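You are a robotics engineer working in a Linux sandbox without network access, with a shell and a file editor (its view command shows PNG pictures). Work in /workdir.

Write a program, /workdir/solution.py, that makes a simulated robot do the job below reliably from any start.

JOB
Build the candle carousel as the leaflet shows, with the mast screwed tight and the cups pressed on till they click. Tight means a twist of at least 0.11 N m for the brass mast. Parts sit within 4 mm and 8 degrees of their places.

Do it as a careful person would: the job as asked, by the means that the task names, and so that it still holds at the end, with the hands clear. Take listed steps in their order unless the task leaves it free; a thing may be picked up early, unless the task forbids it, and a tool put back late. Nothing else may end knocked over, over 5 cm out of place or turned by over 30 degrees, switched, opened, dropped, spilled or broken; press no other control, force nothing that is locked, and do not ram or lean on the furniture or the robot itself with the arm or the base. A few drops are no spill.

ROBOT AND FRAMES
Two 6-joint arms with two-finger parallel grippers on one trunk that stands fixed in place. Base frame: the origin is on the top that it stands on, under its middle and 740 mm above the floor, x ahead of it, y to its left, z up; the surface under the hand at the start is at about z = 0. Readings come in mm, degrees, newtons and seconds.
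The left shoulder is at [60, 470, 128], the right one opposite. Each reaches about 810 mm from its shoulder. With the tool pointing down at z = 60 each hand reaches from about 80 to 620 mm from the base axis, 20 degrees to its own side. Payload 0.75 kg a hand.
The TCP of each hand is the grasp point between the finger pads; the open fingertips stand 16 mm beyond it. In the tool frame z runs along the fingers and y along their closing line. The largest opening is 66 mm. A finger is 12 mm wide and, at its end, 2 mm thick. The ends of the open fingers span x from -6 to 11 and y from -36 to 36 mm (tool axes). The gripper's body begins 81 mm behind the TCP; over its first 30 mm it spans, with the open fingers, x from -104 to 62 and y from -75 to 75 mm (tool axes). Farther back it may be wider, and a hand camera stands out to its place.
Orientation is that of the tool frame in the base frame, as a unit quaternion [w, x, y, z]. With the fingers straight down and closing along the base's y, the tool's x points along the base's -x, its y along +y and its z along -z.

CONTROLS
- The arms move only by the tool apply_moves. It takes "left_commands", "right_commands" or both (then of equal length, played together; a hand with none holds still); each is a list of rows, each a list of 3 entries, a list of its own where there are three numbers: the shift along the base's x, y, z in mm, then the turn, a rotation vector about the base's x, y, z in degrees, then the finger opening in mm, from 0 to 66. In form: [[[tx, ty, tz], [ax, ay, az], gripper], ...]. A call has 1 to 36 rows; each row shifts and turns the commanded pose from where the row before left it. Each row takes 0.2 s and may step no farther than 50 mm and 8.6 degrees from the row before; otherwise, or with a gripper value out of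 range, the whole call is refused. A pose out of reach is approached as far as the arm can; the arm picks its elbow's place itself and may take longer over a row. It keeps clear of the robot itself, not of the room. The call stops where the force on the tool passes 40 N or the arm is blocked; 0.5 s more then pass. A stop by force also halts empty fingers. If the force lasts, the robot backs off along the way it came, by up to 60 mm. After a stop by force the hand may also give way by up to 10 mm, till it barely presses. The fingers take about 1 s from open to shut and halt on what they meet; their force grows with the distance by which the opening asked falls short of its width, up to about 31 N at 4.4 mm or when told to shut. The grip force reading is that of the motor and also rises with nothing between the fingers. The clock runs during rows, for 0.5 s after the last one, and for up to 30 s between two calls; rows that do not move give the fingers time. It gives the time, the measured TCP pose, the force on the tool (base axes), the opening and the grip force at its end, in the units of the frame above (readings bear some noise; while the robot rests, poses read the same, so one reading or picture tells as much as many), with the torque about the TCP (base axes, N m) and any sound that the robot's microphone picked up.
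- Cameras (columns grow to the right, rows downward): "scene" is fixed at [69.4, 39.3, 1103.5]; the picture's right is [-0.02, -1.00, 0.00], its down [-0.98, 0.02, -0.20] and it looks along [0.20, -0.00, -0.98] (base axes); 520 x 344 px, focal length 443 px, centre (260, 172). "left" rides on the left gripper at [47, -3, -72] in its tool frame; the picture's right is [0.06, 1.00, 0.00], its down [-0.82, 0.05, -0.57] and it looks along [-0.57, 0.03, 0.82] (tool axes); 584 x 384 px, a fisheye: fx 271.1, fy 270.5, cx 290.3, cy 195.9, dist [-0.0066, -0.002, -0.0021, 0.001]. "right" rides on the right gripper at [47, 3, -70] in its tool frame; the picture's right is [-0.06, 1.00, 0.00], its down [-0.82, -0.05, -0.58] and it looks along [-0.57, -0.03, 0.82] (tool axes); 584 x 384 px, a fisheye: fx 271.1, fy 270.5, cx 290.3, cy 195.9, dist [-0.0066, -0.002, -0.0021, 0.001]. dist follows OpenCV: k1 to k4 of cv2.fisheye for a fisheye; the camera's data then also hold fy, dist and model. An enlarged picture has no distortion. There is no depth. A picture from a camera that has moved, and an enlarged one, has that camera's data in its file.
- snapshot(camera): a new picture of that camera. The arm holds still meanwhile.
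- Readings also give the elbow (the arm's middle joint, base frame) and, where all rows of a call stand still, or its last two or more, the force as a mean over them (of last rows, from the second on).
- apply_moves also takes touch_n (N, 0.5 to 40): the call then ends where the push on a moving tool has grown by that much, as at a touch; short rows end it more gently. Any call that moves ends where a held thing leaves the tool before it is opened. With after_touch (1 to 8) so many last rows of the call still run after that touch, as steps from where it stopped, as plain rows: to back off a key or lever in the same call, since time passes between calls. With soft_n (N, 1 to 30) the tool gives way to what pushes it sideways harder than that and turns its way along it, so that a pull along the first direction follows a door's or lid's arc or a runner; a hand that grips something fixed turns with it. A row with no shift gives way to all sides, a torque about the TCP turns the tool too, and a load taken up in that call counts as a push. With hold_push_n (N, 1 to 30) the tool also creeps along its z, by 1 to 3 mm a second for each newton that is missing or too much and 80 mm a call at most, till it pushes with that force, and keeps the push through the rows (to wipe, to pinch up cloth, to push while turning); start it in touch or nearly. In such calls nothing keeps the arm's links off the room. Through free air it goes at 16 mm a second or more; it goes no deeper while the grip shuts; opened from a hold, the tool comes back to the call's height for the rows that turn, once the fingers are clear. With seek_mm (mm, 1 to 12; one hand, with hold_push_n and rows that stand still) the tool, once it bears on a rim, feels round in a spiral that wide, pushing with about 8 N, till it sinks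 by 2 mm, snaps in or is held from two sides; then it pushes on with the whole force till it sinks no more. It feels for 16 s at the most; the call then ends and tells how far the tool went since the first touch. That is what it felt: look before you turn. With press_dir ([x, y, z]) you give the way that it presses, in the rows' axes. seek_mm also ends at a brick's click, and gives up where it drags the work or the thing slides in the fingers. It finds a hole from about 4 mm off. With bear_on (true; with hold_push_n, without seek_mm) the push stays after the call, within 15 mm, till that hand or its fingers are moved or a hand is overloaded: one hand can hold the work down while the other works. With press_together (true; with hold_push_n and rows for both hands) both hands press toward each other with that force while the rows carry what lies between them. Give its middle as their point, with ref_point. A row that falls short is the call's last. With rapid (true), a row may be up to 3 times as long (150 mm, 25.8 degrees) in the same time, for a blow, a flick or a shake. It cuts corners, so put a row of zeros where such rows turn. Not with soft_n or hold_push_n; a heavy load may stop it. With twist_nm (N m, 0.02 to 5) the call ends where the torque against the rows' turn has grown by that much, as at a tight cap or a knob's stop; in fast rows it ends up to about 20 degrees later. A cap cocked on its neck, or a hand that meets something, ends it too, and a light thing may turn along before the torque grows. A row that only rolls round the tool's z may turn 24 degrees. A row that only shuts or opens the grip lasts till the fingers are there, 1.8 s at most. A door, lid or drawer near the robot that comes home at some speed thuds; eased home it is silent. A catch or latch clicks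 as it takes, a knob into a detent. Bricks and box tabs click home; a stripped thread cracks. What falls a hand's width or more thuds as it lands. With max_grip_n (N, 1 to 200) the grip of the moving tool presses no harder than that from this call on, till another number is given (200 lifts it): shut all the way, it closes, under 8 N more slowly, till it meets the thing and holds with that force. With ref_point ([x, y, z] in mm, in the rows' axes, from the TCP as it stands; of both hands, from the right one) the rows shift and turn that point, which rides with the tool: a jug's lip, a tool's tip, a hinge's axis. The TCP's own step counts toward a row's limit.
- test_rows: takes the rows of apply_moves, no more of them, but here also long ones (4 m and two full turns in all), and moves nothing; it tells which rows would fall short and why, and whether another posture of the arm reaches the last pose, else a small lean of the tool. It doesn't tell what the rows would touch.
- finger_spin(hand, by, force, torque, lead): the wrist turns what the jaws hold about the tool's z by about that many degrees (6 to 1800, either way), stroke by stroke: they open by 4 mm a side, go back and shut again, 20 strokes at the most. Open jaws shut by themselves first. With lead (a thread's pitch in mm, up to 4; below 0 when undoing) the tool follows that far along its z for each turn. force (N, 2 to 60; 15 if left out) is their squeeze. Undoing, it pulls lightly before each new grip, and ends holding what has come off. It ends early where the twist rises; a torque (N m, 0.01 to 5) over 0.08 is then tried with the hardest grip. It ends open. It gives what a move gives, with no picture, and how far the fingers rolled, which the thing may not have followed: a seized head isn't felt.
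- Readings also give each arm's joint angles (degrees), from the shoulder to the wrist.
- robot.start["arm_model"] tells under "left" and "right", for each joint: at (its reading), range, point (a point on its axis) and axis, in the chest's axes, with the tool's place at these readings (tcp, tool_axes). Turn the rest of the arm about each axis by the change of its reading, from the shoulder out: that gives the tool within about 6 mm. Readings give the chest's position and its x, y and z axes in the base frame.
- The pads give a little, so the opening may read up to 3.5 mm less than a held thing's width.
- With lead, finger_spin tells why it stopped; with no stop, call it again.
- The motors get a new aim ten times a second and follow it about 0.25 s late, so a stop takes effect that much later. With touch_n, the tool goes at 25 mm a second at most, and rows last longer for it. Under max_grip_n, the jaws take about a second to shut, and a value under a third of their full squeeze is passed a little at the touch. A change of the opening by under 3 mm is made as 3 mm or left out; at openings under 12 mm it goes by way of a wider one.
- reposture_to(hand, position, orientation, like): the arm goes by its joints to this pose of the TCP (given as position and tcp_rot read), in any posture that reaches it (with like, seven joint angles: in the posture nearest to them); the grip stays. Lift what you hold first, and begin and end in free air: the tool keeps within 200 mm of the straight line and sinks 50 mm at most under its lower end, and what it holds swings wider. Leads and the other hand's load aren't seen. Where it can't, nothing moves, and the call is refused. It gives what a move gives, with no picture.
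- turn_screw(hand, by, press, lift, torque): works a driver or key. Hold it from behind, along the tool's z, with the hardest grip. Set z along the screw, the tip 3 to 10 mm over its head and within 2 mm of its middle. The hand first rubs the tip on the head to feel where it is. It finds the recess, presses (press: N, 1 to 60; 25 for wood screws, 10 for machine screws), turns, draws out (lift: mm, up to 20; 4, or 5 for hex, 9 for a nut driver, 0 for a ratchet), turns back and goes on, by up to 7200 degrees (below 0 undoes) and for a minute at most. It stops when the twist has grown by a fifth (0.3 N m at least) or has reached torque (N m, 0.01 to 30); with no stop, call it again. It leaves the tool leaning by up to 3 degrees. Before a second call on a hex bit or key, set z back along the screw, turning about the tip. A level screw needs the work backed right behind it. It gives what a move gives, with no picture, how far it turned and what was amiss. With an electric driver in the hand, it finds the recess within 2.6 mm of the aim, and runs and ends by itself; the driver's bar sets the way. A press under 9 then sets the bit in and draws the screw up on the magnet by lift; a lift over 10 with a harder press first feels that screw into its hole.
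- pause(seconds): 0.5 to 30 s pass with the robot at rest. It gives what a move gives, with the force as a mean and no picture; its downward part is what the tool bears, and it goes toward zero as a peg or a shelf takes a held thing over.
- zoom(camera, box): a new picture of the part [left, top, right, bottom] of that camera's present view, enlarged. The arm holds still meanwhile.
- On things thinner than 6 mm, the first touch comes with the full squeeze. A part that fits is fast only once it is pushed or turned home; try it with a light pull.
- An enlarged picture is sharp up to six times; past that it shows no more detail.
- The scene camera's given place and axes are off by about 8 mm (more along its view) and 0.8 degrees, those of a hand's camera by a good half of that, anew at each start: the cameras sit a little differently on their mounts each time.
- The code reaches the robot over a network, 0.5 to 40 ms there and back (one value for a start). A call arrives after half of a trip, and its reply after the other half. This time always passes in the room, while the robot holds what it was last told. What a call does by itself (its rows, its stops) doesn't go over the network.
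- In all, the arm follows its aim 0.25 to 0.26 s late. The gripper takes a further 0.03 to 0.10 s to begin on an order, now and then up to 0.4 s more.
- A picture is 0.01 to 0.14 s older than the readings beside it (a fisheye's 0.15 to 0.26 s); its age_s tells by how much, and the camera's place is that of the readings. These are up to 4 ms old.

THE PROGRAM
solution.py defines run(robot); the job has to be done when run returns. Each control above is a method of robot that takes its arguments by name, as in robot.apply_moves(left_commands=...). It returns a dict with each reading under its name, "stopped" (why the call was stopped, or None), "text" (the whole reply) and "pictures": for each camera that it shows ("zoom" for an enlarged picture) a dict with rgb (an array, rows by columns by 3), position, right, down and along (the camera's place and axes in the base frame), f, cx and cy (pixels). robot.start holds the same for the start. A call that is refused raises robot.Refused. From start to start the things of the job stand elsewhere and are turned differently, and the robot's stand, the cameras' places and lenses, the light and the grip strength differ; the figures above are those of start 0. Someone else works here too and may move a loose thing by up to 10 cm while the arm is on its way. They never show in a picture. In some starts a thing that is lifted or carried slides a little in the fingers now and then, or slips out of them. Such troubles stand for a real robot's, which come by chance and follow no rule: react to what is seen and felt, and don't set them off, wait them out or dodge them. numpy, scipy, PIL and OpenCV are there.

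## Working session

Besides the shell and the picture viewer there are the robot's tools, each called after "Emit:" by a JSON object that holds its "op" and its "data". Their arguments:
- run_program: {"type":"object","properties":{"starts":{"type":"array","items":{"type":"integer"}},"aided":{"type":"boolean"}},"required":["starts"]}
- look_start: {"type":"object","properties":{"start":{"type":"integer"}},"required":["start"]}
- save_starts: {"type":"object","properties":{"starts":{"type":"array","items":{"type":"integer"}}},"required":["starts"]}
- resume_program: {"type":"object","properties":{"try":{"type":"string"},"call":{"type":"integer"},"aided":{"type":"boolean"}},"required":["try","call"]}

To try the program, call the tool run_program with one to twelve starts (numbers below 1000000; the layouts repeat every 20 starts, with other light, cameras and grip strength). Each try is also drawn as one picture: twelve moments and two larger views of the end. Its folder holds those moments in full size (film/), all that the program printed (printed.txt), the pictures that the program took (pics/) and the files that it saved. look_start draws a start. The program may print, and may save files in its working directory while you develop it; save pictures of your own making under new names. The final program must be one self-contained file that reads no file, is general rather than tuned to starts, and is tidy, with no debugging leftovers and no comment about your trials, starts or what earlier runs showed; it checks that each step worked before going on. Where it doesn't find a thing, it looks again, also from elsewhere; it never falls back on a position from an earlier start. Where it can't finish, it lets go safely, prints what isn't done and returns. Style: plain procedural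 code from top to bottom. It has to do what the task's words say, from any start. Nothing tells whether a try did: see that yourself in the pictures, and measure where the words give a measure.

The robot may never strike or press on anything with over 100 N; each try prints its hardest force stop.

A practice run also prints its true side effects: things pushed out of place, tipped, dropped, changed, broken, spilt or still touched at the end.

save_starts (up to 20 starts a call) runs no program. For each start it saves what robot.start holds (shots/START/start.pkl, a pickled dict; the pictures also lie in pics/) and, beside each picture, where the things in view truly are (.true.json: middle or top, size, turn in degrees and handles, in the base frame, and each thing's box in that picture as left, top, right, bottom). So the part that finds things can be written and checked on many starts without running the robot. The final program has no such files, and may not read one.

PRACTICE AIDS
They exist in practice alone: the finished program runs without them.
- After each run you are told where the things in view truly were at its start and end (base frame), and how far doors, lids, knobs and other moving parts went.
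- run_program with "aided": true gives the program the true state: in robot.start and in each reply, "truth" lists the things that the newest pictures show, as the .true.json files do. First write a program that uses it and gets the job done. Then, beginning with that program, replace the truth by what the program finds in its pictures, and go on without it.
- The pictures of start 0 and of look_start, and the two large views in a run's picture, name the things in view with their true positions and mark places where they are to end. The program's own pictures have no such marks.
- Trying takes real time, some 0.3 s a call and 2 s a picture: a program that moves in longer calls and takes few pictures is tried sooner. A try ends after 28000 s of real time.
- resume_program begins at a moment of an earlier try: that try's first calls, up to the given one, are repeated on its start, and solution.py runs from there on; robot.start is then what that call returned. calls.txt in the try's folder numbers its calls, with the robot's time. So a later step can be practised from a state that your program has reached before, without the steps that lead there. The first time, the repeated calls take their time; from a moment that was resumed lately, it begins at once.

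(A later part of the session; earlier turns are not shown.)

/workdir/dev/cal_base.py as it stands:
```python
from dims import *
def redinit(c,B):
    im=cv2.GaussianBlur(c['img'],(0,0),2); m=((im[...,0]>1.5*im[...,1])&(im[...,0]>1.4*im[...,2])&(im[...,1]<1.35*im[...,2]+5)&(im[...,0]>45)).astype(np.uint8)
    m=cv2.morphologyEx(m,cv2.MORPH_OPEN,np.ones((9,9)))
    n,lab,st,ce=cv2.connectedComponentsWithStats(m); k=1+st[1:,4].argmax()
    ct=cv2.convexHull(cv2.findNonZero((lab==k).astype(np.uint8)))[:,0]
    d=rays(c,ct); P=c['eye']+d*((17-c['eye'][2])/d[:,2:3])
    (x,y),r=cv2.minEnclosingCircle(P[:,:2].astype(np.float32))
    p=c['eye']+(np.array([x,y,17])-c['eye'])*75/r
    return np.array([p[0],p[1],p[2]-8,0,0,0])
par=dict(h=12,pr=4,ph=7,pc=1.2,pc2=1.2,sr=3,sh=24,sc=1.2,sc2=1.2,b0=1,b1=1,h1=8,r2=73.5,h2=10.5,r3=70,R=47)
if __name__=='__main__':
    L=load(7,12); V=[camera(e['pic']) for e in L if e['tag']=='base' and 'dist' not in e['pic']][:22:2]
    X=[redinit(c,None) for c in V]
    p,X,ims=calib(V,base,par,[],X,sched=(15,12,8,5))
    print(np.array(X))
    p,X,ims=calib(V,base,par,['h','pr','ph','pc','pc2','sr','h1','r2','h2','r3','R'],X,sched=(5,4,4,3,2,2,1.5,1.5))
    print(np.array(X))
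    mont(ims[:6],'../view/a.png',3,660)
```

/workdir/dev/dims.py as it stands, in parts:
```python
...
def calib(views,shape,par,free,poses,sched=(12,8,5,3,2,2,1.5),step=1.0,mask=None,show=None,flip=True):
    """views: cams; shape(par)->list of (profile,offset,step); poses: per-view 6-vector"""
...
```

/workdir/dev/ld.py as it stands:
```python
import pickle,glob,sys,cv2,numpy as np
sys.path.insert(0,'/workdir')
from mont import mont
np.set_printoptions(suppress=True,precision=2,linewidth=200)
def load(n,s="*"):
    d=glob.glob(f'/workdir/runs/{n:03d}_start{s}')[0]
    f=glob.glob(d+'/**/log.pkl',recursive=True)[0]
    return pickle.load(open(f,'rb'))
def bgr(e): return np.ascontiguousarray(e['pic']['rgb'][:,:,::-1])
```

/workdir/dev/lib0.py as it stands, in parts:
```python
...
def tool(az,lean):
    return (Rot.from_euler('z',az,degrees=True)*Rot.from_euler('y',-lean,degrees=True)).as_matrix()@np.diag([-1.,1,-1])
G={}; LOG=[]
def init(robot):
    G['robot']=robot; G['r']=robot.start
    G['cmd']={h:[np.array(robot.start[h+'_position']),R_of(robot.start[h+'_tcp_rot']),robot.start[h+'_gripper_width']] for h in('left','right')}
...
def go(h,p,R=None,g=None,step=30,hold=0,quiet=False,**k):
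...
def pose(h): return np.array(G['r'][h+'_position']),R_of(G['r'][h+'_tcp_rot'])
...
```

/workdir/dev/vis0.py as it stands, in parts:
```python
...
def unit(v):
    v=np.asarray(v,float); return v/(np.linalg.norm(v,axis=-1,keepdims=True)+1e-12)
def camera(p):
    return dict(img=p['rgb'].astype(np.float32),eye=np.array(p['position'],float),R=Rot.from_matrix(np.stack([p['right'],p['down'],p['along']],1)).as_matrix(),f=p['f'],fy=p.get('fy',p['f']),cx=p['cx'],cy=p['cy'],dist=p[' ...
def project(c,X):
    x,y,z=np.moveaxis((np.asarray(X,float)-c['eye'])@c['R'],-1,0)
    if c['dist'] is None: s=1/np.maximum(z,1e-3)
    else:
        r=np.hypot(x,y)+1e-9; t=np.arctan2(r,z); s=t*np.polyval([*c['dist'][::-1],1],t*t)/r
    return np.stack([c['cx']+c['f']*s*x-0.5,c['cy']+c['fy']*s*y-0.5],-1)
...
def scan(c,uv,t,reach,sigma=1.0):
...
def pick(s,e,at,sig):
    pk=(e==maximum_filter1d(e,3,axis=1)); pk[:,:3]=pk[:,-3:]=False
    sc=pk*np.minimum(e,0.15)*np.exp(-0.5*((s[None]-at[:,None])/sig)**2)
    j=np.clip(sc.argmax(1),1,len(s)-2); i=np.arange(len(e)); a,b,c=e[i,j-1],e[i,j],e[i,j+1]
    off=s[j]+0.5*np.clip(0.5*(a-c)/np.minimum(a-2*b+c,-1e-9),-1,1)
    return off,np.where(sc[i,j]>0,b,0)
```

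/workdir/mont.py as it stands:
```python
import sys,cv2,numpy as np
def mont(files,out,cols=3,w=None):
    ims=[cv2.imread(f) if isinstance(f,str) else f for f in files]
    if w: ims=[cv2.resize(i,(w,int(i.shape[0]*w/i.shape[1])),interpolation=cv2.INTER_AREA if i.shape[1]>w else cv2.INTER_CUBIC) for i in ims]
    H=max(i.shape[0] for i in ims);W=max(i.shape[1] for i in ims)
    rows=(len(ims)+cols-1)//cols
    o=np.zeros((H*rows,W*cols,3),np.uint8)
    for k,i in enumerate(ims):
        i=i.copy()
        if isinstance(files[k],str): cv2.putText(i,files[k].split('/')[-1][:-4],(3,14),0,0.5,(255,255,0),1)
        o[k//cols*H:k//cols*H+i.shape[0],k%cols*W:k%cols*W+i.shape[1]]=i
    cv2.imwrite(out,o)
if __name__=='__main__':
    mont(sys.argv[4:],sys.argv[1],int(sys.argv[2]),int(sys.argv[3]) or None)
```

View /workdir/view/a.png

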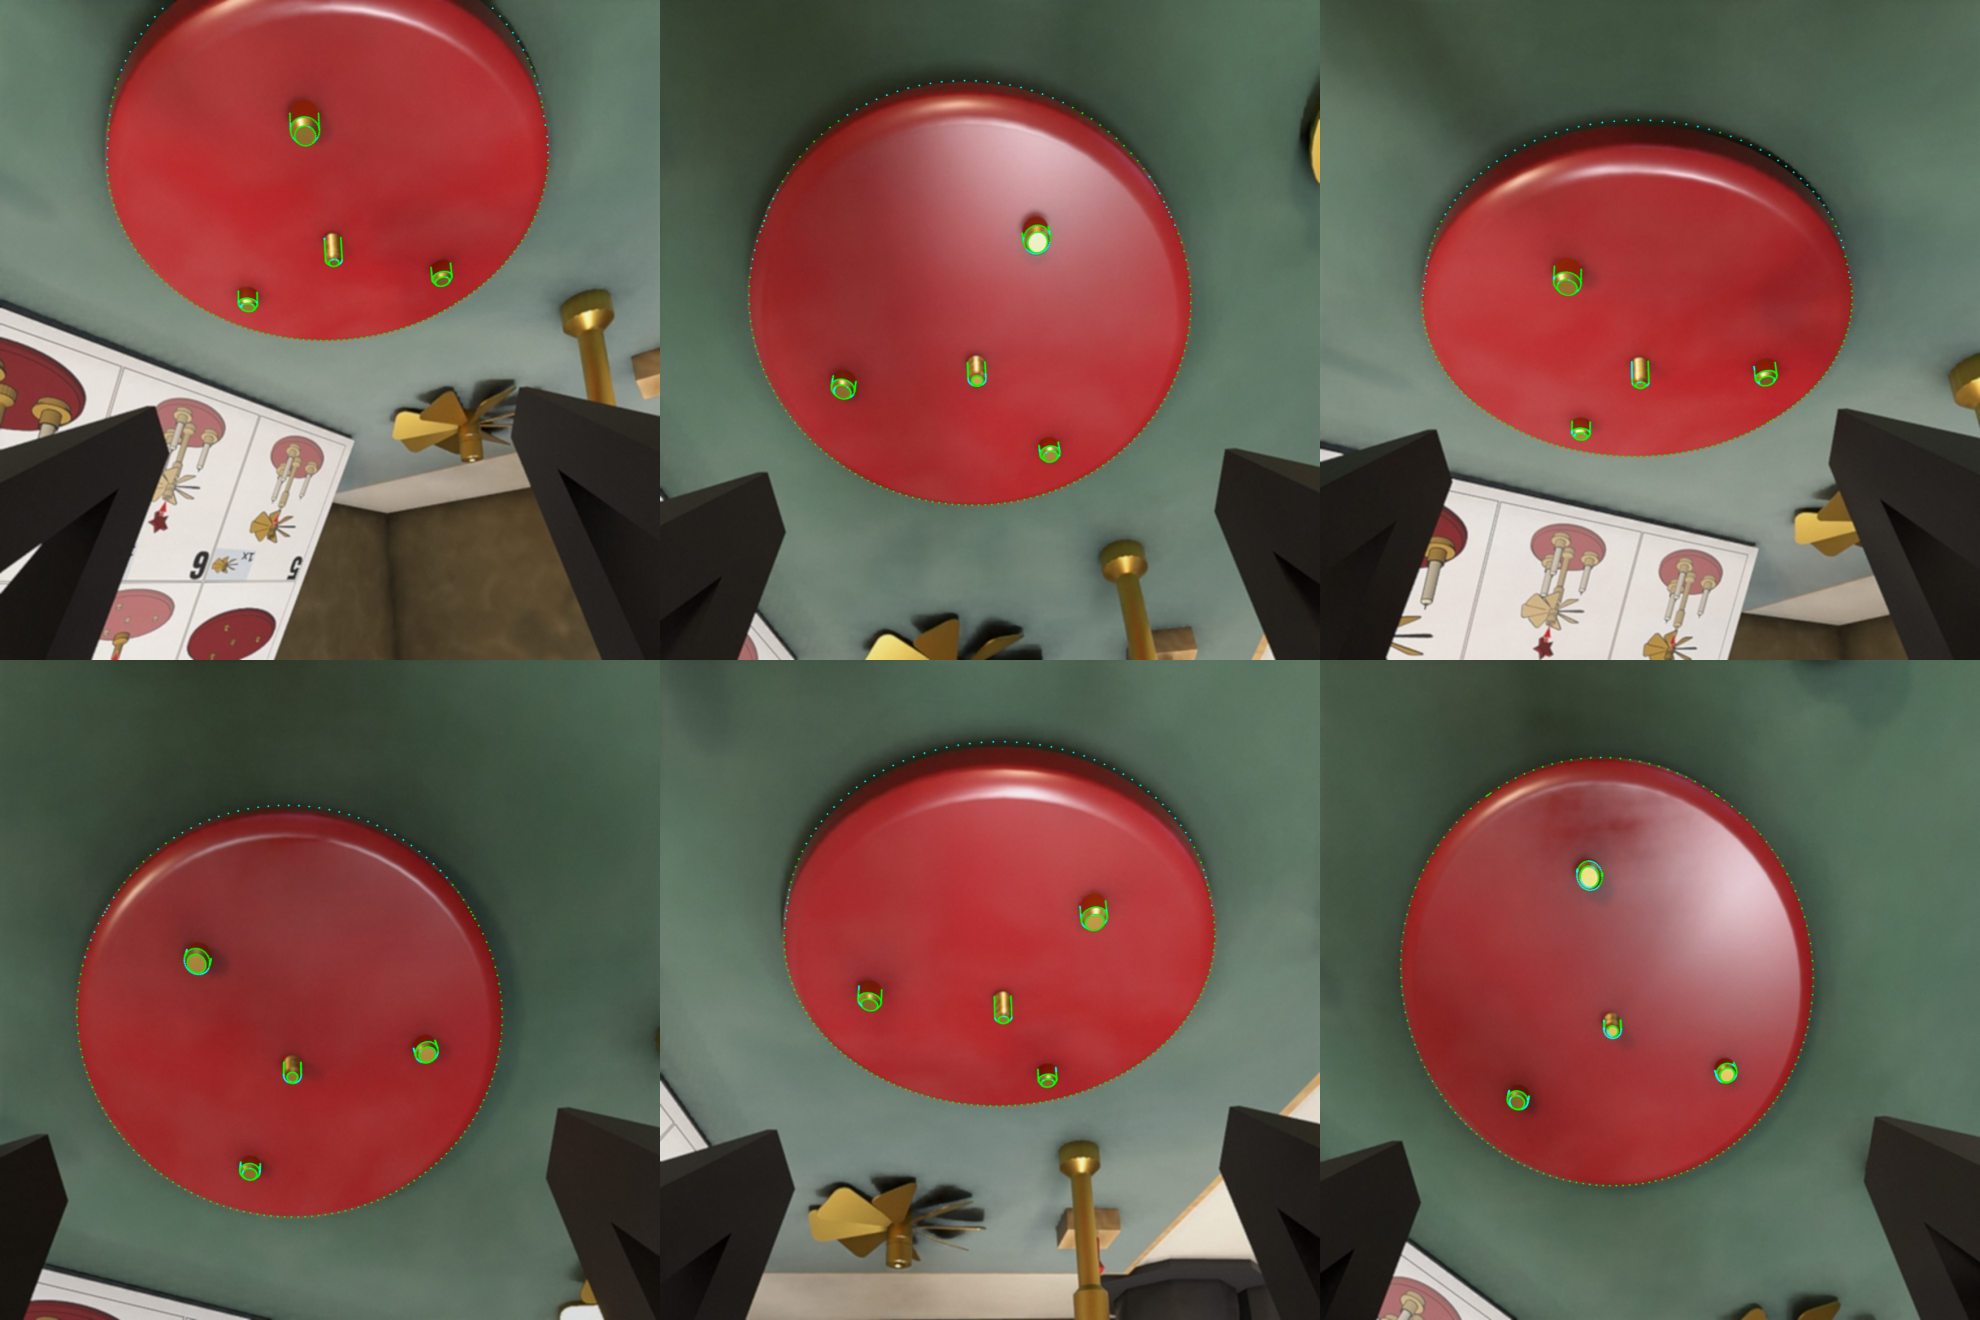

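```bash
cd /workdir/dev; cat > cal_base2.py <<'E'
from cal_base import *
par.update({'h': 13.3, 'pr': 3.95, 'ph': 7.7, 'pc': 1.6, 'pc2': 1.1, 'sr': 3.0, 'b0': 1.0, 'b1': 3.0, 'h1': 10.8, 'r2': 73.2, 'h2': 12.6, 'r3': 70.0, 'R': 47.3})
out={}
allV=[];allX=[]
for s in (12,17):
    L=load(7,s); E=[e for e in L if e['tag']=='base' and 'dist' not in e['pic']]
    for e in E:
        c=camera(e['pic']); x=redinit(c,None)
        import io,contextlib
        with contextlib.redirect_stdout(io.StringIO()): p,X,ims=calib([c],base,par,[],[x],sched=(20,15,10,7,5,3,2))
        out.setdefault(s,[]).append([e['cam'],e['read'],c,X[0]])
sel=[o for s in out for o in out[s][:16:2]+out[s][23:38:5]]
p,X,ims=calib([o[2] for o in sel],base,par,['h','pr','ph','pc','pc2','sr','sc','sc2','h1','r2','h2','b1','R'],[o[3] for o in sel],sched=(2,2,2,2,1.5,1.5))
for s in out:
    for o in out[s]:
        with contextlib.redirect_stdout(io.StringIO()): _,X,ims=calib([o[2]],base,p,[],[o[3]],sched=(3,2,1.5,1.5))
        o[3]=X[0]; o[2].pop('img')
pickle.dump(out,open('basefits.pkl','wb'))
E
time python3 cal_base2.py
cat > armcal.py <<'E'
from ld import *
from scipy.spatial.transform import Rotation as Rot
from scipy.optimize import least_squares
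def R_of(q): return Rot.from_quat([q[1],q[2],q[3],q[0]]).as_matrix()
def axes(h,q):
    """nominal joint axes, points, tool pose"""
    s=1 if h=='right' else -1
    q=np.radians([q[0]*s,q[1],q[3],q[4],q[5],q[6]])
    p=np.array([60,-470*s,128.]);R=np.eye(3);A=[];P=[]
    rz=lambda ax,a:Rot.from_rotvec(np.array(ax,float)*a).as_matrix()
    A.append(R[:,2]);P.append(p);R=R@rz([0,0,1],q[0])
    A.append(R[:,1]);P.append(p);R=R@rz([0,1,0],q[1]);p=p+R@[60,0,300]
    A.append(R[:,1]);P.append(p);R=R@rz([0,1,0],q[2]-np.pi/2);p=p+R@[300,0,0]
    A.append(R[:,0]);P.append(p);R=R@rz([1,0,0],q[3]*s)
    A.append(R[:,1]);P.append(p);R=R@rz([0,1,0],q[4])
    A.append(R[:,0]);P.append(p);R=R@rz([1,0,0],q[5]*s);p=p+R@[200,0,0]
    return np.array(A),np.array(P),p,R@np.array([[0,0,1],[0,1,0],[-1,0,0.]])
if __name__=='__main__':
    out=pickle.load(open('basefits.pkl','rb'))
    for s in out:
      for h in ('right','left'):
        O=[o for o in out[s] if o[0]==h]
        fk=[axes(h,o[1][h+'_joint angles']) for o in O]
        print('fk err',np.mean([f[2]-o[1][h+'_position'] for f,o in zip(fk,O)],0),np.std([f[2]-o[1][h+'_position'] for f,o in zip(fk,O)],0),np.max([np.degrees(Rot.from_matrix(f[3]@R_of(o[1][h+'_tcp_rot']).T).magnitude()) for f,o in zip(fk,O)]))
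        B=np.array([305,10,9.]); D=[]
        for o in O:
            x=o[3];Rb=Rot.from_rotvec(np.radians(x[3:])).as_matrix();c=o[2]
            eye=Rb.T@(c['eye']-x[:3])+B
            D.append(np.r_[eye-c['eye'],-x[3:]])
        D=np.array(D)
        def model(v,full):
            M=[]
            for o,(A,P,tcp,R) in zip(O,fk):
                eye=o[2]['eye']; dq=np.radians(v[:6]).copy()
                if full:
                    com=tcp-R[:,2]*110
                    tq=np.array([np.cross(com-P[j],[0,0,-1])@A[j] for j in range(6)])
                    dq+=np.radians(v[12:18]*tq/np.array([1,400,300,90,90,90]))
                    dq[1]+=np.radians(v[18]*np.cross(P[2]-P[1],[0,0,-1])@A[1]/300)
                w=dq@A; t=sum(dq[j]*np.cross(A[j],eye-P[j]) for j in range(6))
                M.append(np.r_[t+R@v[6:9],np.degrees(w)+R@v[9:12]])
            return np.array(M)
        for full in(0,1):
            f=lambda v:np.r_[((model(v,full)-D)*[1,1,1,3,3,3]).ravel(),v*np.r_[[.2]*6,[.1]*3,[2]*3,[.2]*7]]
            r=least_squares(f,np.zeros(19),loss='soft_l1'); e=model(r.x,full)-D
            print(s,h,full,r.x[:19 if full else 12],'\n     rms',np.sqrt((e**2).mean(0)),'med',np.median(abs(e),0))
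        print(np.c_[D,e][[0,1,2,3,4,5,16,17,18,19,20,21]])
E
python3 armcal.py
```

```text
{'h': 13.06, 'pr': 3.92, 'ph': 7.8, 'pc': 1.62, 'pc2': 1.09, 'sr': 3.01, 'sh': 24.0, 'sc': 3.3, 'sc2': 1.02, 'b0': 1.0, 'b1': 3.14, 'h1': 10.51, 'r2': 71.97, 'h2': 13.02, 'r3': 70.0, 'R': 47.13} med 0.163
fk err [ 0.19  0.41 -0.39] [0.2  0.26 0.27] 0.1828947077477297
12 right 0 [-0.66 -0.3   0.32  2.7  -0.92 -3.01 -3.46  1.75  5.27  0.03 -0.31 -0.03] 
     rms [0.33 0.3  0.55 0.09 0.06 0.05] med [0.18 0.14 0.36 0.05 0.03 0.04]
12 right 1 [-0.66 -1.61  1.96  2.69 -0.94 -3.01 -3.44  1.8   5.54  0.01 -0.34 -0.03  0.    1.38 -1.59  0.16  0.5   0.   -0.59] 
     rms [0.33 0.31 0.25 0.11 0.07 0.05] med [0.14 0.19 0.14 0.07 0.04 0.03]
[[ 3.74  4.54 -0.47  0.59  0.12  0.5   0.12 -0.16  0.08  0.11  0.04  0.01]
 [-1.5   5.53 -4.24  2.66  0.94  1.78  0.82  0.17 -0.09  0.01  0.1   0.06]
 [-0.27  6.01 -3.16  2.47  0.68  1.55  0.33 -0.01 -0.25  0.05  0.04  0.07]
 [ 4.39 -0.21 -3.47 -0.8   2.14  1.61  0.29 -0.09  0.12  0.06  0.1   0.09]
 [ 3.74  2.78 -2.17 -0.04  1.09  1.05  0.13 -0.29 -0.08  0.12  0.08  0.03]
 [ 2.72  3.33 -4.74  2.15  1.67  2.31 -0.02  0.29  0.22 -0.16 -0.08  0.04]
 [ 1.95  4.8  -3.92  1.92  1.18  1.87  0.02 -0.05  0.19 -0.08  0.02 -0.04]
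 [ 2.08  4.82 -3.83  1.85  1.13  1.86 -0.08 -0.04  0.25 -0.03  0.03 -0.01]
 [ 2.31  4.92 -3.85  1.9   1.2   1.86 -0.35 -0.21  0.14 -0.06 -0.   -0.03]
 [ 2.12  4.91 -3.71  1.87  1.15  1.86 -0.15 -0.09  0.17 -0.03 -0.01 -0.03]
 [ 2.31  4.79 -3.65  1.91  1.11  1.91 -0.31  0.04  0.15 -0.08  0.02 -0.06]
 [ 1.96  4.76 -3.89  1.85  1.17  1.83 -0.06 -0.02  0.23  0.01  0.01 -0.03]]
fk err [ 0.21 -0.31 -0.35] [0.31 0.22 0.35] 0.24139910372743986
12 left 0 [ 0.32 -0.25  0.06 -1.43 -0.56 -1.07  1.25 -1.95 -3.62 -0.24  0.47 -0.01] 
     rms [0.56 0.5  0.48 0.06 0.13 0.08] med [0.3  0.33 0.31 0.04 0.08 0.04]
12 left 1 [ 0.32 -0.63  2.26 -1.41 -0.66 -1.06  0.95 -2.19 -3.43 -0.2   0.43 -0.   -0.    0.37 -1.99  0.75  0.53  0.   -0.34] 
     rms [0.5  0.43 0.31 0.08 0.12 0.08] med [0.22 0.23 0.15 0.06 0.08 0.03]
[[-1.06 -2.31  5.77 -0.77  1.36  0.91 -0.69  0.08 -0.53  0.1  -0.18 -0.21]
 [-0.23 -1.44  4.31 -0.63  1.37  0.82 -1.6  -0.45  0.66  0.07 -0.34 -0.17]
 [-4.49 -0.54  5.12 -0.94  1.12  1.23  0.11 -0.25  0.03  0.    0.08  0.07]
 [-1.16 -2.92  5.76 -0.76  1.33  0.83 -0.13  0.47 -0.36  0.06 -0.09 -0.17]
 [-3.83 -0.06  4.84 -0.93  0.92  1.49 -0.09  0.16  0.3   0.06 -0.02  0.01]
 [-2.82 -3.12  5.76 -1.06  1.63  1.17  0.17  0.07  0.14 -0.07  0.01 -0.02]
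 [-4.55 -1.71  5.33 -0.95  1.36  1.35  0.16  0.19  0.04 -0.04  0.07  0.03]
 [-4.33 -1.65  5.45 -0.94  1.4   1.35 -0.08  0.17 -0.08 -0.05  0.04  0.02]
 [-4.69 -1.7   5.37 -0.93  1.37  1.39  0.28  0.23  0.   -0.05  0.07 -0.02]
 [-4.75 -2.03  5.43 -0.9   1.34  1.44  0.37  0.51 -0.07 -0.09  0.09 -0.05]
 [-4.65 -1.49  5.32 -0.94  1.35  1.34  0.27 -0.02  0.04 -0.05  0.08  0.05]
 [-4.83 -1.95  5.13 -0.89  1.32  1.4   0.47  0.4   0.18 -0.09  0.1   0.01]]
fk err [ 0.11  0.44 -0.5 ] [0.28 0.2  0.32] 0.23075401485897679
17 right 0 [-1.65  0.35 -0.54  1.63  3.73 -1.41 -0.53 -2.52 -1.45 -0.14 -0.5  -0.01] 
     rms [0.47 0.38 0.36 0.09 0.19 0.07] med [0.27 0.26 0.19 0.05 0.07 0.05]
17 right 1 [-1.66  1.22 -0.63  1.64  3.71 -1.41 -0.45 -2.55 -1.72 -0.13 -0.44 -0.01 -0.   -0.87  0.1  -0.24 -0.3   0.    0.31] 
     rms [0.44 0.41 0.25 0.1  0.18 0.07] med [0.26 0.29 0.2  0.06 0.07 0.06]
[[ 11.09 -11.78  -1.9   -2.58   1.37  -2.56   0.28   0.11   0.39  -0.19  -0.57  -0.1 ]
 [  7.38 -10.3    2.73  -1.27   3.13   0.23   0.16   0.31  -0.27  -0.09   0.1    0.02]
 [  6.92 -10.15   2.34  -1.35   3.07   0.11  -0.02   0.21  -0.08  -0.04  -0.     0.01]
 [ 11.34 -11.76   0.2   -3.27   0.66  -2.88  -0.49   0.34   0.3   -0.18  -0.04   0.04]
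 [ 11.85 -11.87  -0.53  -2.86   0.67  -3.    -0.32   0.2    0.39  -0.17  -0.24   0.08]
 [  8.19 -11.13   4.22  -2.24   2.5   -0.31   0.56  -0.95  -0.08   0.15   0.19  -0.03]
 [  7.63 -11.2    2.55  -2.14   2.5   -0.52   0.52  -0.08   0.3    0.01   0.06  -0.06]
 [  7.89 -11.04   2.58  -2.17   2.56  -0.51   0.11  -0.26   0.15   0.03  -0.01  -0.07]
 [  7.61 -11.16   2.62  -2.14   2.48  -0.52   0.51  -0.12   0.23   0.     0.08  -0.08]
 [  7.85 -11.22   2.74  -2.2    2.53  -0.44   0.11  -0.03  -0.03   0.06   0.02  -0.13]
 [  7.93 -11.08   2.59  -2.13   2.51  -0.46   0.05  -0.25   0.07  -0.     0.03  -0.09]
 [  7.94 -11.09   2.59  -2.18   2.57  -0.5    0.06  -0.18   0.2    0.05  -0.01  -0.09]]
fk err [ 0.26 -0.3  -0.47] [0.3  0.2  0.26] 0.19616306511219989
17 left 0 [-1.75  0.09  0.4   3.32 -1.94  3.29 -4.19 -2.28 -0.16  0.03 -0.38  0.04] 
     rms [0.93 0.59 0.31 0.1  0.14 0.06] med [0.46 0.45 0.2  0.08 0.09 0.03]
17 left 1 [-1.74 -0.71  1.56  3.32 -2.02  3.29 -4.25 -2.32 -0.43  0.04 -0.41  0.04 -0.    1.01 -1.06  0.19  0.28  0.   -0.72] 
     rms [0.92 0.57 0.29 0.1  0.14 0.06] med [0.46 0.45 0.14 0.08 0.09 0.03]
[[-1.39 -8.76 -5.33 -0.25 -3.68 -3.62 -0.17  0.13  0.14  0.04  0.02  0.04]
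 [-0.25 -9.87 -4.89 -0.46 -2.98 -3.36 -2.49 -0.83 -0.12  0.08 -0.38 -0.03]
 [ 1.25 -8.12 -2.04  0.38 -4.61 -4.7   0.38  0.25 -0.48 -0.05  0.05  0.  ]
 [-0.72 -8.27 -5.31 -0.48 -3.31 -3.12 -1.32 -0.91  0.1   0.2  -0.17 -0.17]
 [ 0.28 -8.74 -1.64  0.49 -4.59 -4.73  0.19  0.23 -0.69 -0.09  0.06 -0.09]
 [-0.24 -4.9  -4.18  0.1  -4.23 -4.97 -0.2  -0.48  0.18  0.07  0.07  0.01]
 [ 0.72 -7.51 -2.54  0.32 -4.64 -5.11  0.48  0.41 -0.02 -0.06  0.06 -0.03]
 [ 0.89 -7.34 -2.51  0.34 -4.66 -5.12  0.5   0.31  0.01 -0.07  0.07 -0.01]
 [ 0.98 -7.16 -2.65  0.33 -4.71 -5.07  0.4   0.1   0.19 -0.04  0.11 -0.04]
 [ 0.58 -7.28 -2.55  0.32 -4.68 -5.14  0.62  0.19 -0.02 -0.06  0.11 -0.01]
 [ 0.8  -7.33 -2.81  0.27 -4.64 -5.09  0.44  0.21  0.28 -0.01  0.06 -0.02]
 [ 0.8  -7.26 -2.88  0.28 -4.64 -5.16  0.48  0.23  0.27 -0.04  0.1  -0.02]]
real	1m3.901s
user	1m11.113s
sys	0m1.043s
```

```bash
cd /workdir; cat > dev/kin0.py <<'E'
def rv(ax,a): return Rot.from_rotvec(np.array(ax,float)*a).as_matrix()
def fk(h,q):
    q=np.radians(q); p=np.array([60,-470. if h=='right' else 470.,128.])
    R=rv([0,0,1],q[0])@rv([0,1,0],q[1]); p=p+R@[60,0,300]
    R=R@rv([0,1,0],q[2]-np.pi/2); p=p+R@[300,0,0]
    R=R@rv([1,0,0],q[3])@rv([0,1,0],q[4])@rv([1,0,0],q[5])
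    return p+R@[200,0,0],R@np.array([[0,0,1],[0,1,0],[-1,0,0.]])
def ik(h,p,R):
    w=p-200*R[:,2]-[60,-470. if h=='right' else 470.,128.]
    a=np.arctan2(w[1],w[0]); r=np.hypot(w[0],w[1]); d=np.hypot(r,w[2]); L=np.hypot(60,300)
    up=np.arctan2(w[2],r)+np.arccos((L*L+d*d-300**2)/(2*L*d)); b=np.arctan2(300,60)-up
    fore=np.arctan2(w[2]-L*np.sin(up),r-L*np.cos(up)); c=-fore-b+np.pi/2
    M=(rv([0,0,1],a)@rv([0,1,0],-fore)).T@R@np.array([[0,0,1],[0,1,0],[-1,0,0.]]).T
    e=Rot.from_matrix(M).as_euler('XYX')
    return np.degrees([a,b,c,*e])
E
cat dev/lib0.py dev/kin0.py > solution.py; cat >> solution.py <<'E'
def run(robot):
    init(robot); h='right'
    go('left',[330,330,300],tool(-30,0))
    rec=[]
    def step(q,tag,hold=0):
        p,R=fk(h,q); r=go(h,p,R,quiet=True,hold=hold); qm=ik(h,*pose(h)); rec.append((tag,q.copy(),qm,r[h+'_joint angles'],r[h+'_force'],r[h+'_wrist_torque'],r['clock'],r[h+'_position']))
        extra=[l for l in r['text'].split('\n') if not l.startswith(('left_','right_','clock','chest','right joints'))]
        if extra: print(extra)
    for p0,R0 in (([320,-40,140],tool(55,0)),([320,-40,100],tool(30,45))):
        go(h,p0,R0); q0=ik(h,np.array(p0,float),R0); print(q0,G['r'][h+'_joint angles'])
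        for j in range(6):
            s=[.25,.25,.25,.5,.5,.5][j]
            for k in [2,4,6,7,8,7,6,5,4,3,2,1,0,-1,-2,-1,0,1,2,0]:
                q=q0.copy(); q[j]+=k*s; step(q,j)
        q=q0.copy(); q[:3]+=2
        for i in range(8): step(q,'creep',hold=4 if i else 0)
    pickle.dump(rec,open('log.pkl','wb'))
E
```

```text
(no output)
```

Emit:
{"op": "run_program", "data": {"starts": [12], "aided": true}}

```text
start 12: the program ran to its end; ended at 207 s after 259 calls; force stops 0; side effects: none; picture: runs/008_start12/film.png
truly, at the start (base frame, mm): chime candle middle [375.0, -140.0, 53.0], turned -90.0 degrees; chime candle middle [375.0, -190.0, 53.0], turned -90.0 degrees; chime candle middle [375.0, -240.0, 53.0], turned -90.0 degrees; brass fan wheel middle [355.0, 245.0, 29.0], turned -90.0 degrees; red star middle [215.0, 250.0, 43.0], turned -90.0 degrees; brass mast middle [245.0, 145.0, 84.0], turned -90.0 degrees; brass candle cup middle [300.0, -194.0, 24.0], turned 49.0 degrees; brass candle cup middle [160.0, -222.0, 24.0], turned -33.0 degrees; brass candle cup middle [185.0, -45.0, 24.0], turned 60.0 degrees; red iron base middle [305.0, 10.0, 21.0], turned -90.0 degrees; green work board middle [395.0, 10.0, 18.0], turned -90.0 degrees; leaflet middle [549.0, 10.0, 142.0], turned -90.0 degrees
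truly, at the end (base frame, mm): chime candle middle [375.0, -140.0, 53.0], turned -90.0 degrees; chime candle middle [375.0, -190.0, 53.0], turned -90.0 degrees; chime candle middle [375.0, -240.0, 53.0], turned -90.0 degrees; brass fan wheel middle [355.0, 245.0, 29.0], turned -90.0 degrees; red star middle [215.0, 250.0, 43.0], turned -90.0 degrees; brass mast middle [245.0, 145.0, 84.0], turned -90.0 degrees; brass candle cup middle [300.0, -194.0, 24.0], turned 49.0 degrees; brass candle cup middle [160.0, -222.0, 24.0], turned -33.0 degrees; brass candle cup middle [185.0, -45.0, 24.0], turned 60.0 degrees; red iron base middle [305.0, 10.0, 21.0], turned -90.0 degrees; green work board middle [395.0, 10.0, 18.0], turned -90.0 degrees; leaflet middle [549.0, 10.0, 142.0], turned -90.0 degrees
left [330. 330. 300.] err [ 2.8 -3.9  4.4] [-0.7  0.9  0.2] F [7.0, -4.5, 4.6] g 66.1 stop None
right [320. -40. 140.] err [-0.1 -1.7 -1.6] [ 0.   0.9 -0.3] F [-5.1, -9.2, -1.9] g 66.1 stop None
[58.84 30.25 62.98  0.   86.77  3.84] [58.5, 30.4, 0.0, 63.1, 0.7, 87.0, 3.7]
right [320. -40. 100.] err [ 0.8 -1.8 -8.8] [-0.7  0.5 -0.1] F [3.0, 7.8, -2.1] g 66.1 stop None
[ 69.05  14.34 108.42 -56.27  32.39  81.52] [68.8, 15.4, 0.0, 108.4, -55.8, 32.1, 81.2]
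```

```bash
cd /workdir/dev; python3 - <<'E'
from ld import *
rec=load(8)
for blk in (rec[:128],rec[128:]):
    for j in range(6):
        r=[x for x in blk if x[0]==j]; q0=r[-1][1][j]
        print('j',j,'cmd',np.array([x[1][j]-q0 for x in r])); print('    got',np.array([x[2][j]-q0 for x in r]))
    for x in blk:
        if x[0]=='creep': print(x[6],x[2]-x[1],x[7],x[4])
E
```

```text
j 0 cmd [ 0.5   1.    1.5   1.75  2.    1.75  1.5   1.25  1.    0.75  0.5   0.25  0.   -0.25 -0.5  -0.25  0.    0.25  0.5   0.  ]
    got [ 0.2   0.57  1.02  1.23  1.58  1.58  1.37  1.16  0.77  0.52  0.43  0.04 -0.13 -0.38 -0.58 -0.62 -0.45 -0.21  0.16 -0.09]
j 1 cmd [ 0.5   1.    1.5   1.75  2.    1.75  1.5   1.25  1.    0.75  0.5   0.25  0.   -0.25 -0.5  -0.25  0.    0.25  0.5   0.  ]
    got [0.64 0.95 1.28 1.41 1.7  1.72 1.65 1.62 1.71 1.69 1.6  1.49 1.37 1.3  1.05 1.04 1.03 0.99 0.93 1.04]
j 2 cmd [ 0.5   1.    1.5   1.75  2.    1.75  1.5   1.25  1.    0.75  0.5   0.25  0.   -0.25 -0.5  -0.25  0.    0.25  0.5   0.  ]
    got [ 0.45  1.32  1.35  1.85  1.89  2.02  1.68  1.47  1.23  1.16  0.96  0.47  0.12  0.05  0.09  0.05 -0.1   0.24  0.76  0.57]
j 3 cmd [ 1.   2.   3.   3.5  4.   3.5  3.   2.5  2.   1.5  1.   0.5  0.  -0.5 -1.  -0.5  0.   0.5  1.   0. ]
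    got [ 1.34  2.37  3.41  3.96  4.3   4.38  3.9   3.39  2.92  2.31  1.89  1.42  0.91  0.49 -0.18 -0.12  0.36  0.77  1.36  0.75]
j 4 cmd [ 1.   2.   3.   3.5  4.   3.5  3.   2.5  2.   1.5  1.   0.5  0.  -0.5 -1.  -0.5  0.   0.5  1.   0. ]
    got [ 0.59  1.88  3.14  3.11  3.82  3.82  3.38  3.19  2.52  1.96  1.9   0.71  0.49  0.16 -0.1  -0.46 -0.41  0.51  0.65  0.46]
j 5 cmd [ 1.   2.   3.   3.5  4.   3.5  3.   2.5  2.   1.5  1.   0.5  0.  -0.5 -1.  -0.5  0.   0.5  1.   0. ]
    got [ 0.63  1.27  2.36  3.01  3.23  3.33  2.97  2.46  2.05  1.44  0.99  0.26 -0.35 -0.74 -1.29 -1.11 -0.81 -0.3   0.49 -0.06]
93.2 [-0.32 -0.33  0.09  0.66 -0.11 -0.41] [301.4, -38.3, 114.8] [0.2, 0.7, 3.1]
94.8 [-0.33 -0.21  0.03  0.62 -0.01 -0.41] [301.5, -38.5, 114.1] [0.1, -0.3, 2.8]
96.3 [-0.32 -0.23  0.14  0.62 -0.11 -0.41] [301.4, -38.6, 113.7] [0.1, -0.3, 2.3]
97.8 [-0.25 -0.24  0.21  0.53 -0.11 -0.33] [301.0, -38.7, 113.4] [-0.9, -1.2, 2.9]
99.3 [-0.28 -0.17  0.18  0.59 -0.05 -0.36] [301.0, -38.8, 113.0] [-0.1, -0.4, 1.5]
100.9 [-0.3  -0.16  0.21  0.58 -0.09 -0.39] [301.2, -38.9, 112.7] [0.2, -1.1, 1.6]
102.4 [-0.31 -0.17  0.28  0.58 -0.14 -0.39] [301.2, -39.0, 112.5] [0.1, -1.0, 0.8]
103.9 [-0.3  -0.04  0.11  0.55  0.05 -0.37] [301.2, -39.0, 112.2] [-0.5, -0.9, 2.1]
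j 0 cmd [ 0.5   1.    1.5   1.75  2.    1.75  1.5   1.25  1.    0.75  0.5   0.25  0.   -0.25 -0.5  -0.25  0.    0.25  0.5   0.  ]
    got [ 0.1   0.59  1.12  1.48  1.68  1.73  1.7   1.24  0.84  0.84  0.56  0.22 -0.12 -0.39 -0.5  -0.51 -0.15 -0.06  0.31  0.01]
j 1 cmd [ 0.5   1.    1.5   1.75  2.    1.75  1.5   1.25  1.    0.75  0.5   0.25  0.   -0.25 -0.5  -0.25  0.    0.25  0.5   0.  ]
    got [0.54 0.52 0.96 1.3  1.53 1.52 1.51 1.53 1.55 1.53 1.43 1.16 0.84 0.36 0.11 0.15 0.14 0.08 0.19 0.18]
j 2 cmd [ 0.5   1.    1.5   1.75  2.    1.75  1.5   1.25  1.    0.75  0.5   0.25  0.   -0.25 -0.5  -0.25  0.    0.25  0.5   0.  ]
    got [0.83 1.31 1.54 1.91 2.06 2.11 2.12 2.02 1.77 1.67 1.29 1.19 0.74 0.77 0.32 0.38 0.41 0.49 0.84 0.78]
j 3 cmd [ 1.   2.   3.   3.5  4.   3.5  3.   2.5  2.   1.5  1.   0.5  0.  -0.5 -1.  -0.5  0.   0.5  1.   0. ]
    got [ 0.98  1.22  2.57  3.85  4.07  4.09  2.84  2.21  1.53  0.98  0.96  0.57 -0.2  -0.76 -0.32 -0.24 -0.55  0.07  0.95 -0.28]
j 4 cmd [ 1.   2.   3.   3.5  4.   3.5  3.   2.5  2.   1.5  1.   0.5  0.  -0.5 -1.  -0.5  0.   0.5  1.   0. ]
    got [-0.08  1.19  2.24  2.43  3.35  3.32  3.19  2.46  1.93  1.12  0.64  0.07 -0.16 -0.75 -1.04 -1.31 -1.03  0.04 -0.03  0.17]
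j 5 cmd [ 1.   2.   3.   3.5  4.   3.5  3.   2.5  2.   1.5  1.   0.5  0.  -0.5 -1.  -0.5  0.   0.5  1.   0. ]
    got [ 0.22  1.14  2.55  2.81  3.09  3.75  3.13  2.49  2.26  1.97  1.01  1.02  0.27 -0.37 -0.38 -0.58 -0.43 -0.44  0.96  0.37]
195.8 [-0.02 -0.59  0.37 -0.26 -0.41 -0.08] [300.1, -43.1, 73.9] [1.1, 0.5, 2.8]
197.3 [ 0.02 -0.62  0.54 -0.49 -0.43  0.31] [299.8, -43.7, 73.4] [0.5, 0.6, 2.5]
198.9 [-0.05 -0.64  0.57 -0.2  -0.52 -0.04] [299.7, -44.0, 73.0] [0.5, 0.3, 1.3]
200.4 [ 0.   -0.58  0.52 -0.18 -0.38 -0.06] [299.6, -44.0, 72.8] [-0.3, -0.4, 2.0]
201.9 [-0.01 -0.58  0.59 -0.27 -0.43  0.04] [299.6, -44.2, 72.5] [0.0, -1.3, 1.8]
203.4 [ 0.01 -0.53  0.61 -0.35 -0.35  0.12] [299.6, -44.5, 72.0] [-0.9, 0.4, 2.1]
205.0 [ 0.02 -0.51  0.66 -0.43 -0.38  0.22] [299.5, -44.6, 71.7] [-0.3, 0.0, 2.4]
206.5 [-0.05 -0.5   0.66 -0.22 -0.49 -0.09] [299.6, -44.7, 71.3] [0.7, -0.9, 1.3]
```

```bash
cd /workdir/dev; cat > fing.py <<'E'
from dims import *
from armcal import R_of
M={(12,'right'):[-3.44,1.8,5.54,0.01,-0.34,-0.03],(12,'left'):[0.95,-2.19,-3.43,-0.2,0.43,0],(17,'right'):[-0.45,-2.55,-1.72,-0.13,-0.44,-0.01],(17,'left'):[-4.25,-2.32,-0.43,0.04,-0.41,0.04]}
F=[]
for s in (12,17):
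    for e in load(7,s):
        if e['tag']=='fing':
            h=e['cam'];c=camera(e['pic']);R=R_of(e['read'][h+'_tcp_rot']);m=np.array(M[s,h])
            c['eye0']=R.T@(c['eye']-e['read'][h+'_position']); c['R0']=R.T@c['R']
            c['eye']=c['eye0']+m[:3]; c['R']=Rot.from_rotvec(np.radians(m[3:])).as_matrix()@c['R0']
            F.append((s,h,e['read'][h+'_gripper_width'],c))
if __name__=='__main__':
    ims=[]
    for s,h,g,c in [F[i] for i in (0,1,3,5,4,7)]:
        print(s,h,g,c['eye0'],c['eye'])
        im=np.clip((c['img'][:,:,::-1]/255)**0.55*255,0,255).astype(np.uint8).copy()
        for sg in(-1,1):
            for z in range(-60,21,10):
                for x in range(-30,31,10):
                    u=project(c,[x,sg*g/2,z]); cv2.circle(im,tuple(np.round(u).astype(int)),2 if (x,z)!=(0,0) else 4,(0,255,0) if sg>0 else (0,0,255),-1)
        ims.append(im)
    mont(ims,'../view/a.png',3)
E
python3 fing.py
```

```text
12 right 66.1 [ 48.79   3.24 -71.64] [ 45.35   5.04 -66.1 ]
12 right 66.1 [ 48.79   3.24 -71.64] [ 45.35   5.04 -66.1 ]
12 right 40.0 [ 48.9    3.21 -71.32] [ 45.46   5.01 -65.78]
12 right 20.0 [ 48.96   3.17 -71.37] [ 45.52   4.97 -65.83]
12 right 20.0 [ 48.96   3.17 -71.37] [ 45.52   4.97 -65.83]
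12 right 0.0 [ 49.17   3.01 -71.52] [ 45.73   4.81 -65.98]
```

View /workdir/view/a.png

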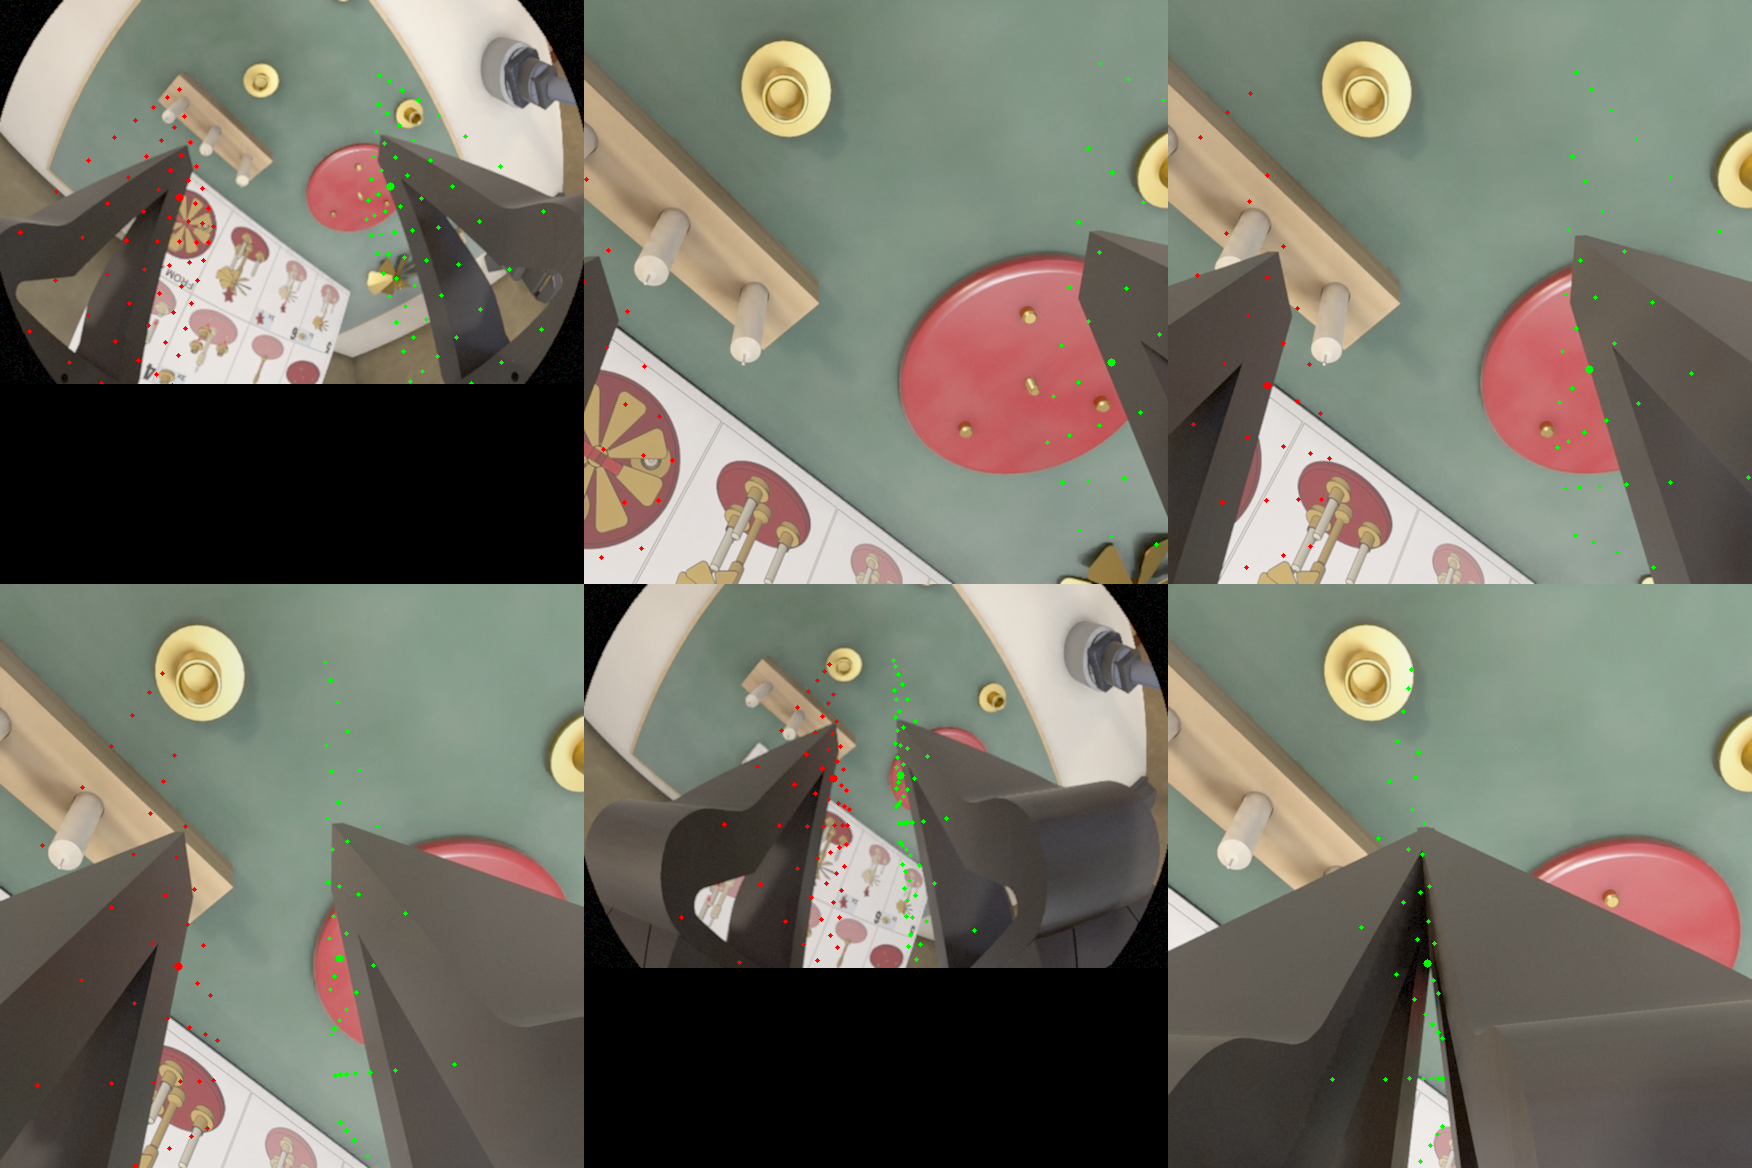

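```bash
cd /workdir/dev; cat > fing2.py <<'E'
from fing import *
Z=[f for f in F if f[3]['dist'] is None and f[2]>10]
def lines(v,g):
    xa,xb,ya,zt,xc,yc,xd,yd,th=v[:9]; out=[]
    for sg in(-1,1):
        A,B,C,A2,D=[np.array([x,sg*(g/2+y),z]) for x,y,z in((xa,ya,zt),(xb,ya,zt),(xc,yc,-30),(xa,ya+th,zt),(xd,yd,-10))]
        for a,b,n,lo,hi in((A,B,12,.15,.85),(B,C,25,.05,.9),(A2,D,25,.08,.9)):
            u=np.linspace(lo,hi,n)[:,None]; out.append(np.c_[a*(1-u)+b*u,np.tile(unit(b-a),(n,1))])
    return np.vstack(out)
v=np.r_[6,-5,0,16,-18,7,17,11,1.5,np.zeros(12)]
keys=list(M)
def cam(z,v):
    c=dict(z[3]); k=keys.index((z[0],z[1])); c['eye']=c['eye']+v[9+3*k:12+3*k]; return c
for it,sig in enumerate((14,10,8,5,3,2,1.5,1.5)):
    obs=[]
    for z in Z:
        c=cam(z,v);L=lines(v,z[2]);uv=project(c,L[:,:3]);t=unit(project(c,L[:,:3]+.1*L[:,3:])-uv)
        ok=(uv>4).all(1)&(uv<579).all(1)
        n,s,e=scan(c,uv,t,3*sig);o,st=pick(s,e,np.zeros(len(uv)),sig);obs.append((uv+o[:,None]*n,n,ok*np.sqrt(np.minimum(st/.08,1))))
    f=lambda v:np.r_[np.concatenate([w*((project(cam(z,v),lines(v,z[2])[:,:3])-q)*n).sum(1) for z,(q,n,w) in zip(Z,obs)]),v[9:]*(20 if it<4 else 2)]
    r=least_squares(f,v,loss='cauchy',f_scale=sig/3);v=r.x;print(v,np.median(abs(r.fun)))
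ims=[]
for z in Z[:3]+Z[9:]:
    c=cam(z,v);im=np.clip((c['img'][:,:,::-1]/255)**0.55*255,0,255).astype(np.uint8).copy()
    for u in project(c,lines(v,z[2])[:,:3]): cv2.circle(im,tuple(np.round(u).astype(int)),1,(0,255,0),-1)
    ims.append(im)
mont(ims,'../view/a.png',3,450)
E
python3 fing2.py
```

```text
[  7.36  -2.31   0.01  15.66 -17.85   4.77  13.96  22.44  14.55  -1.68  -0.08   0.    -0.11   0.86  -0.02   0.44   1.21   0.47   0.02   1.5   -0.08] 1.2430447001427223
[  3.14  -1.78  -0.03  15.78 -17.92   4.43  17.03   9.06  25.26  -2.39  -0.11  -0.06  -0.64   0.91  -0.09   0.21   1.29   0.31  -0.03   1.63   0.07] 0.39944611412920894
[  5.52  -1.6   -0.04  15.82 -17.82   4.44  18.47   1.29  14.15  -2.29  -0.12  -0.05  -0.44   0.91   0.     0.38   1.28   0.69   0.     1.62   0.02] 0.429058133162166
[  3.66  -1.81  -0.04  15.91 -17.95   4.43  17.87   1.37  14.9   -2.5   -0.11  -0.03  -0.67   0.92  -0.01   0.07   1.28   0.49  -0.03   1.63   0.37] 0.5383447993725854
[  2.32  -1.74  -0.04  15.85 -17.68   4.41  18.72  -0.96  17.6   -2.54  -0.1   -0.26  -0.63   0.92  -0.22   0.12   1.3    0.26   0.3    1.64   0.57] 0.3594712773559476
[ -0.72  -1.78  -0.08  15.9  -18.12   4.51  21.03  -7.19  25.14  -2.61  -0.08  -0.19  -0.79   0.92  -0.1    0.04   1.32   0.13   0.14   1.63   0.69] 0.36177089373240323
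[ -3.72  -1.79  -0.1   15.88 -18.42   4.57  22.45 -10.54  32.09  -2.73  -0.11  -0.03  -0.91   0.92  -0.06   0.04   1.3   -0.01   0.05   1.63   0.7 ] 0.3577852659193559
[ -6.21  -2.23   0.09  15.6  -18.01   4.45  24.27 -14.55  38.27  -2.62  -0.06  -0.09  -0.76   0.9   -0.12  -0.01   1.32   0.49   0.15   1.64   0.76] 0.3476388754273997
```

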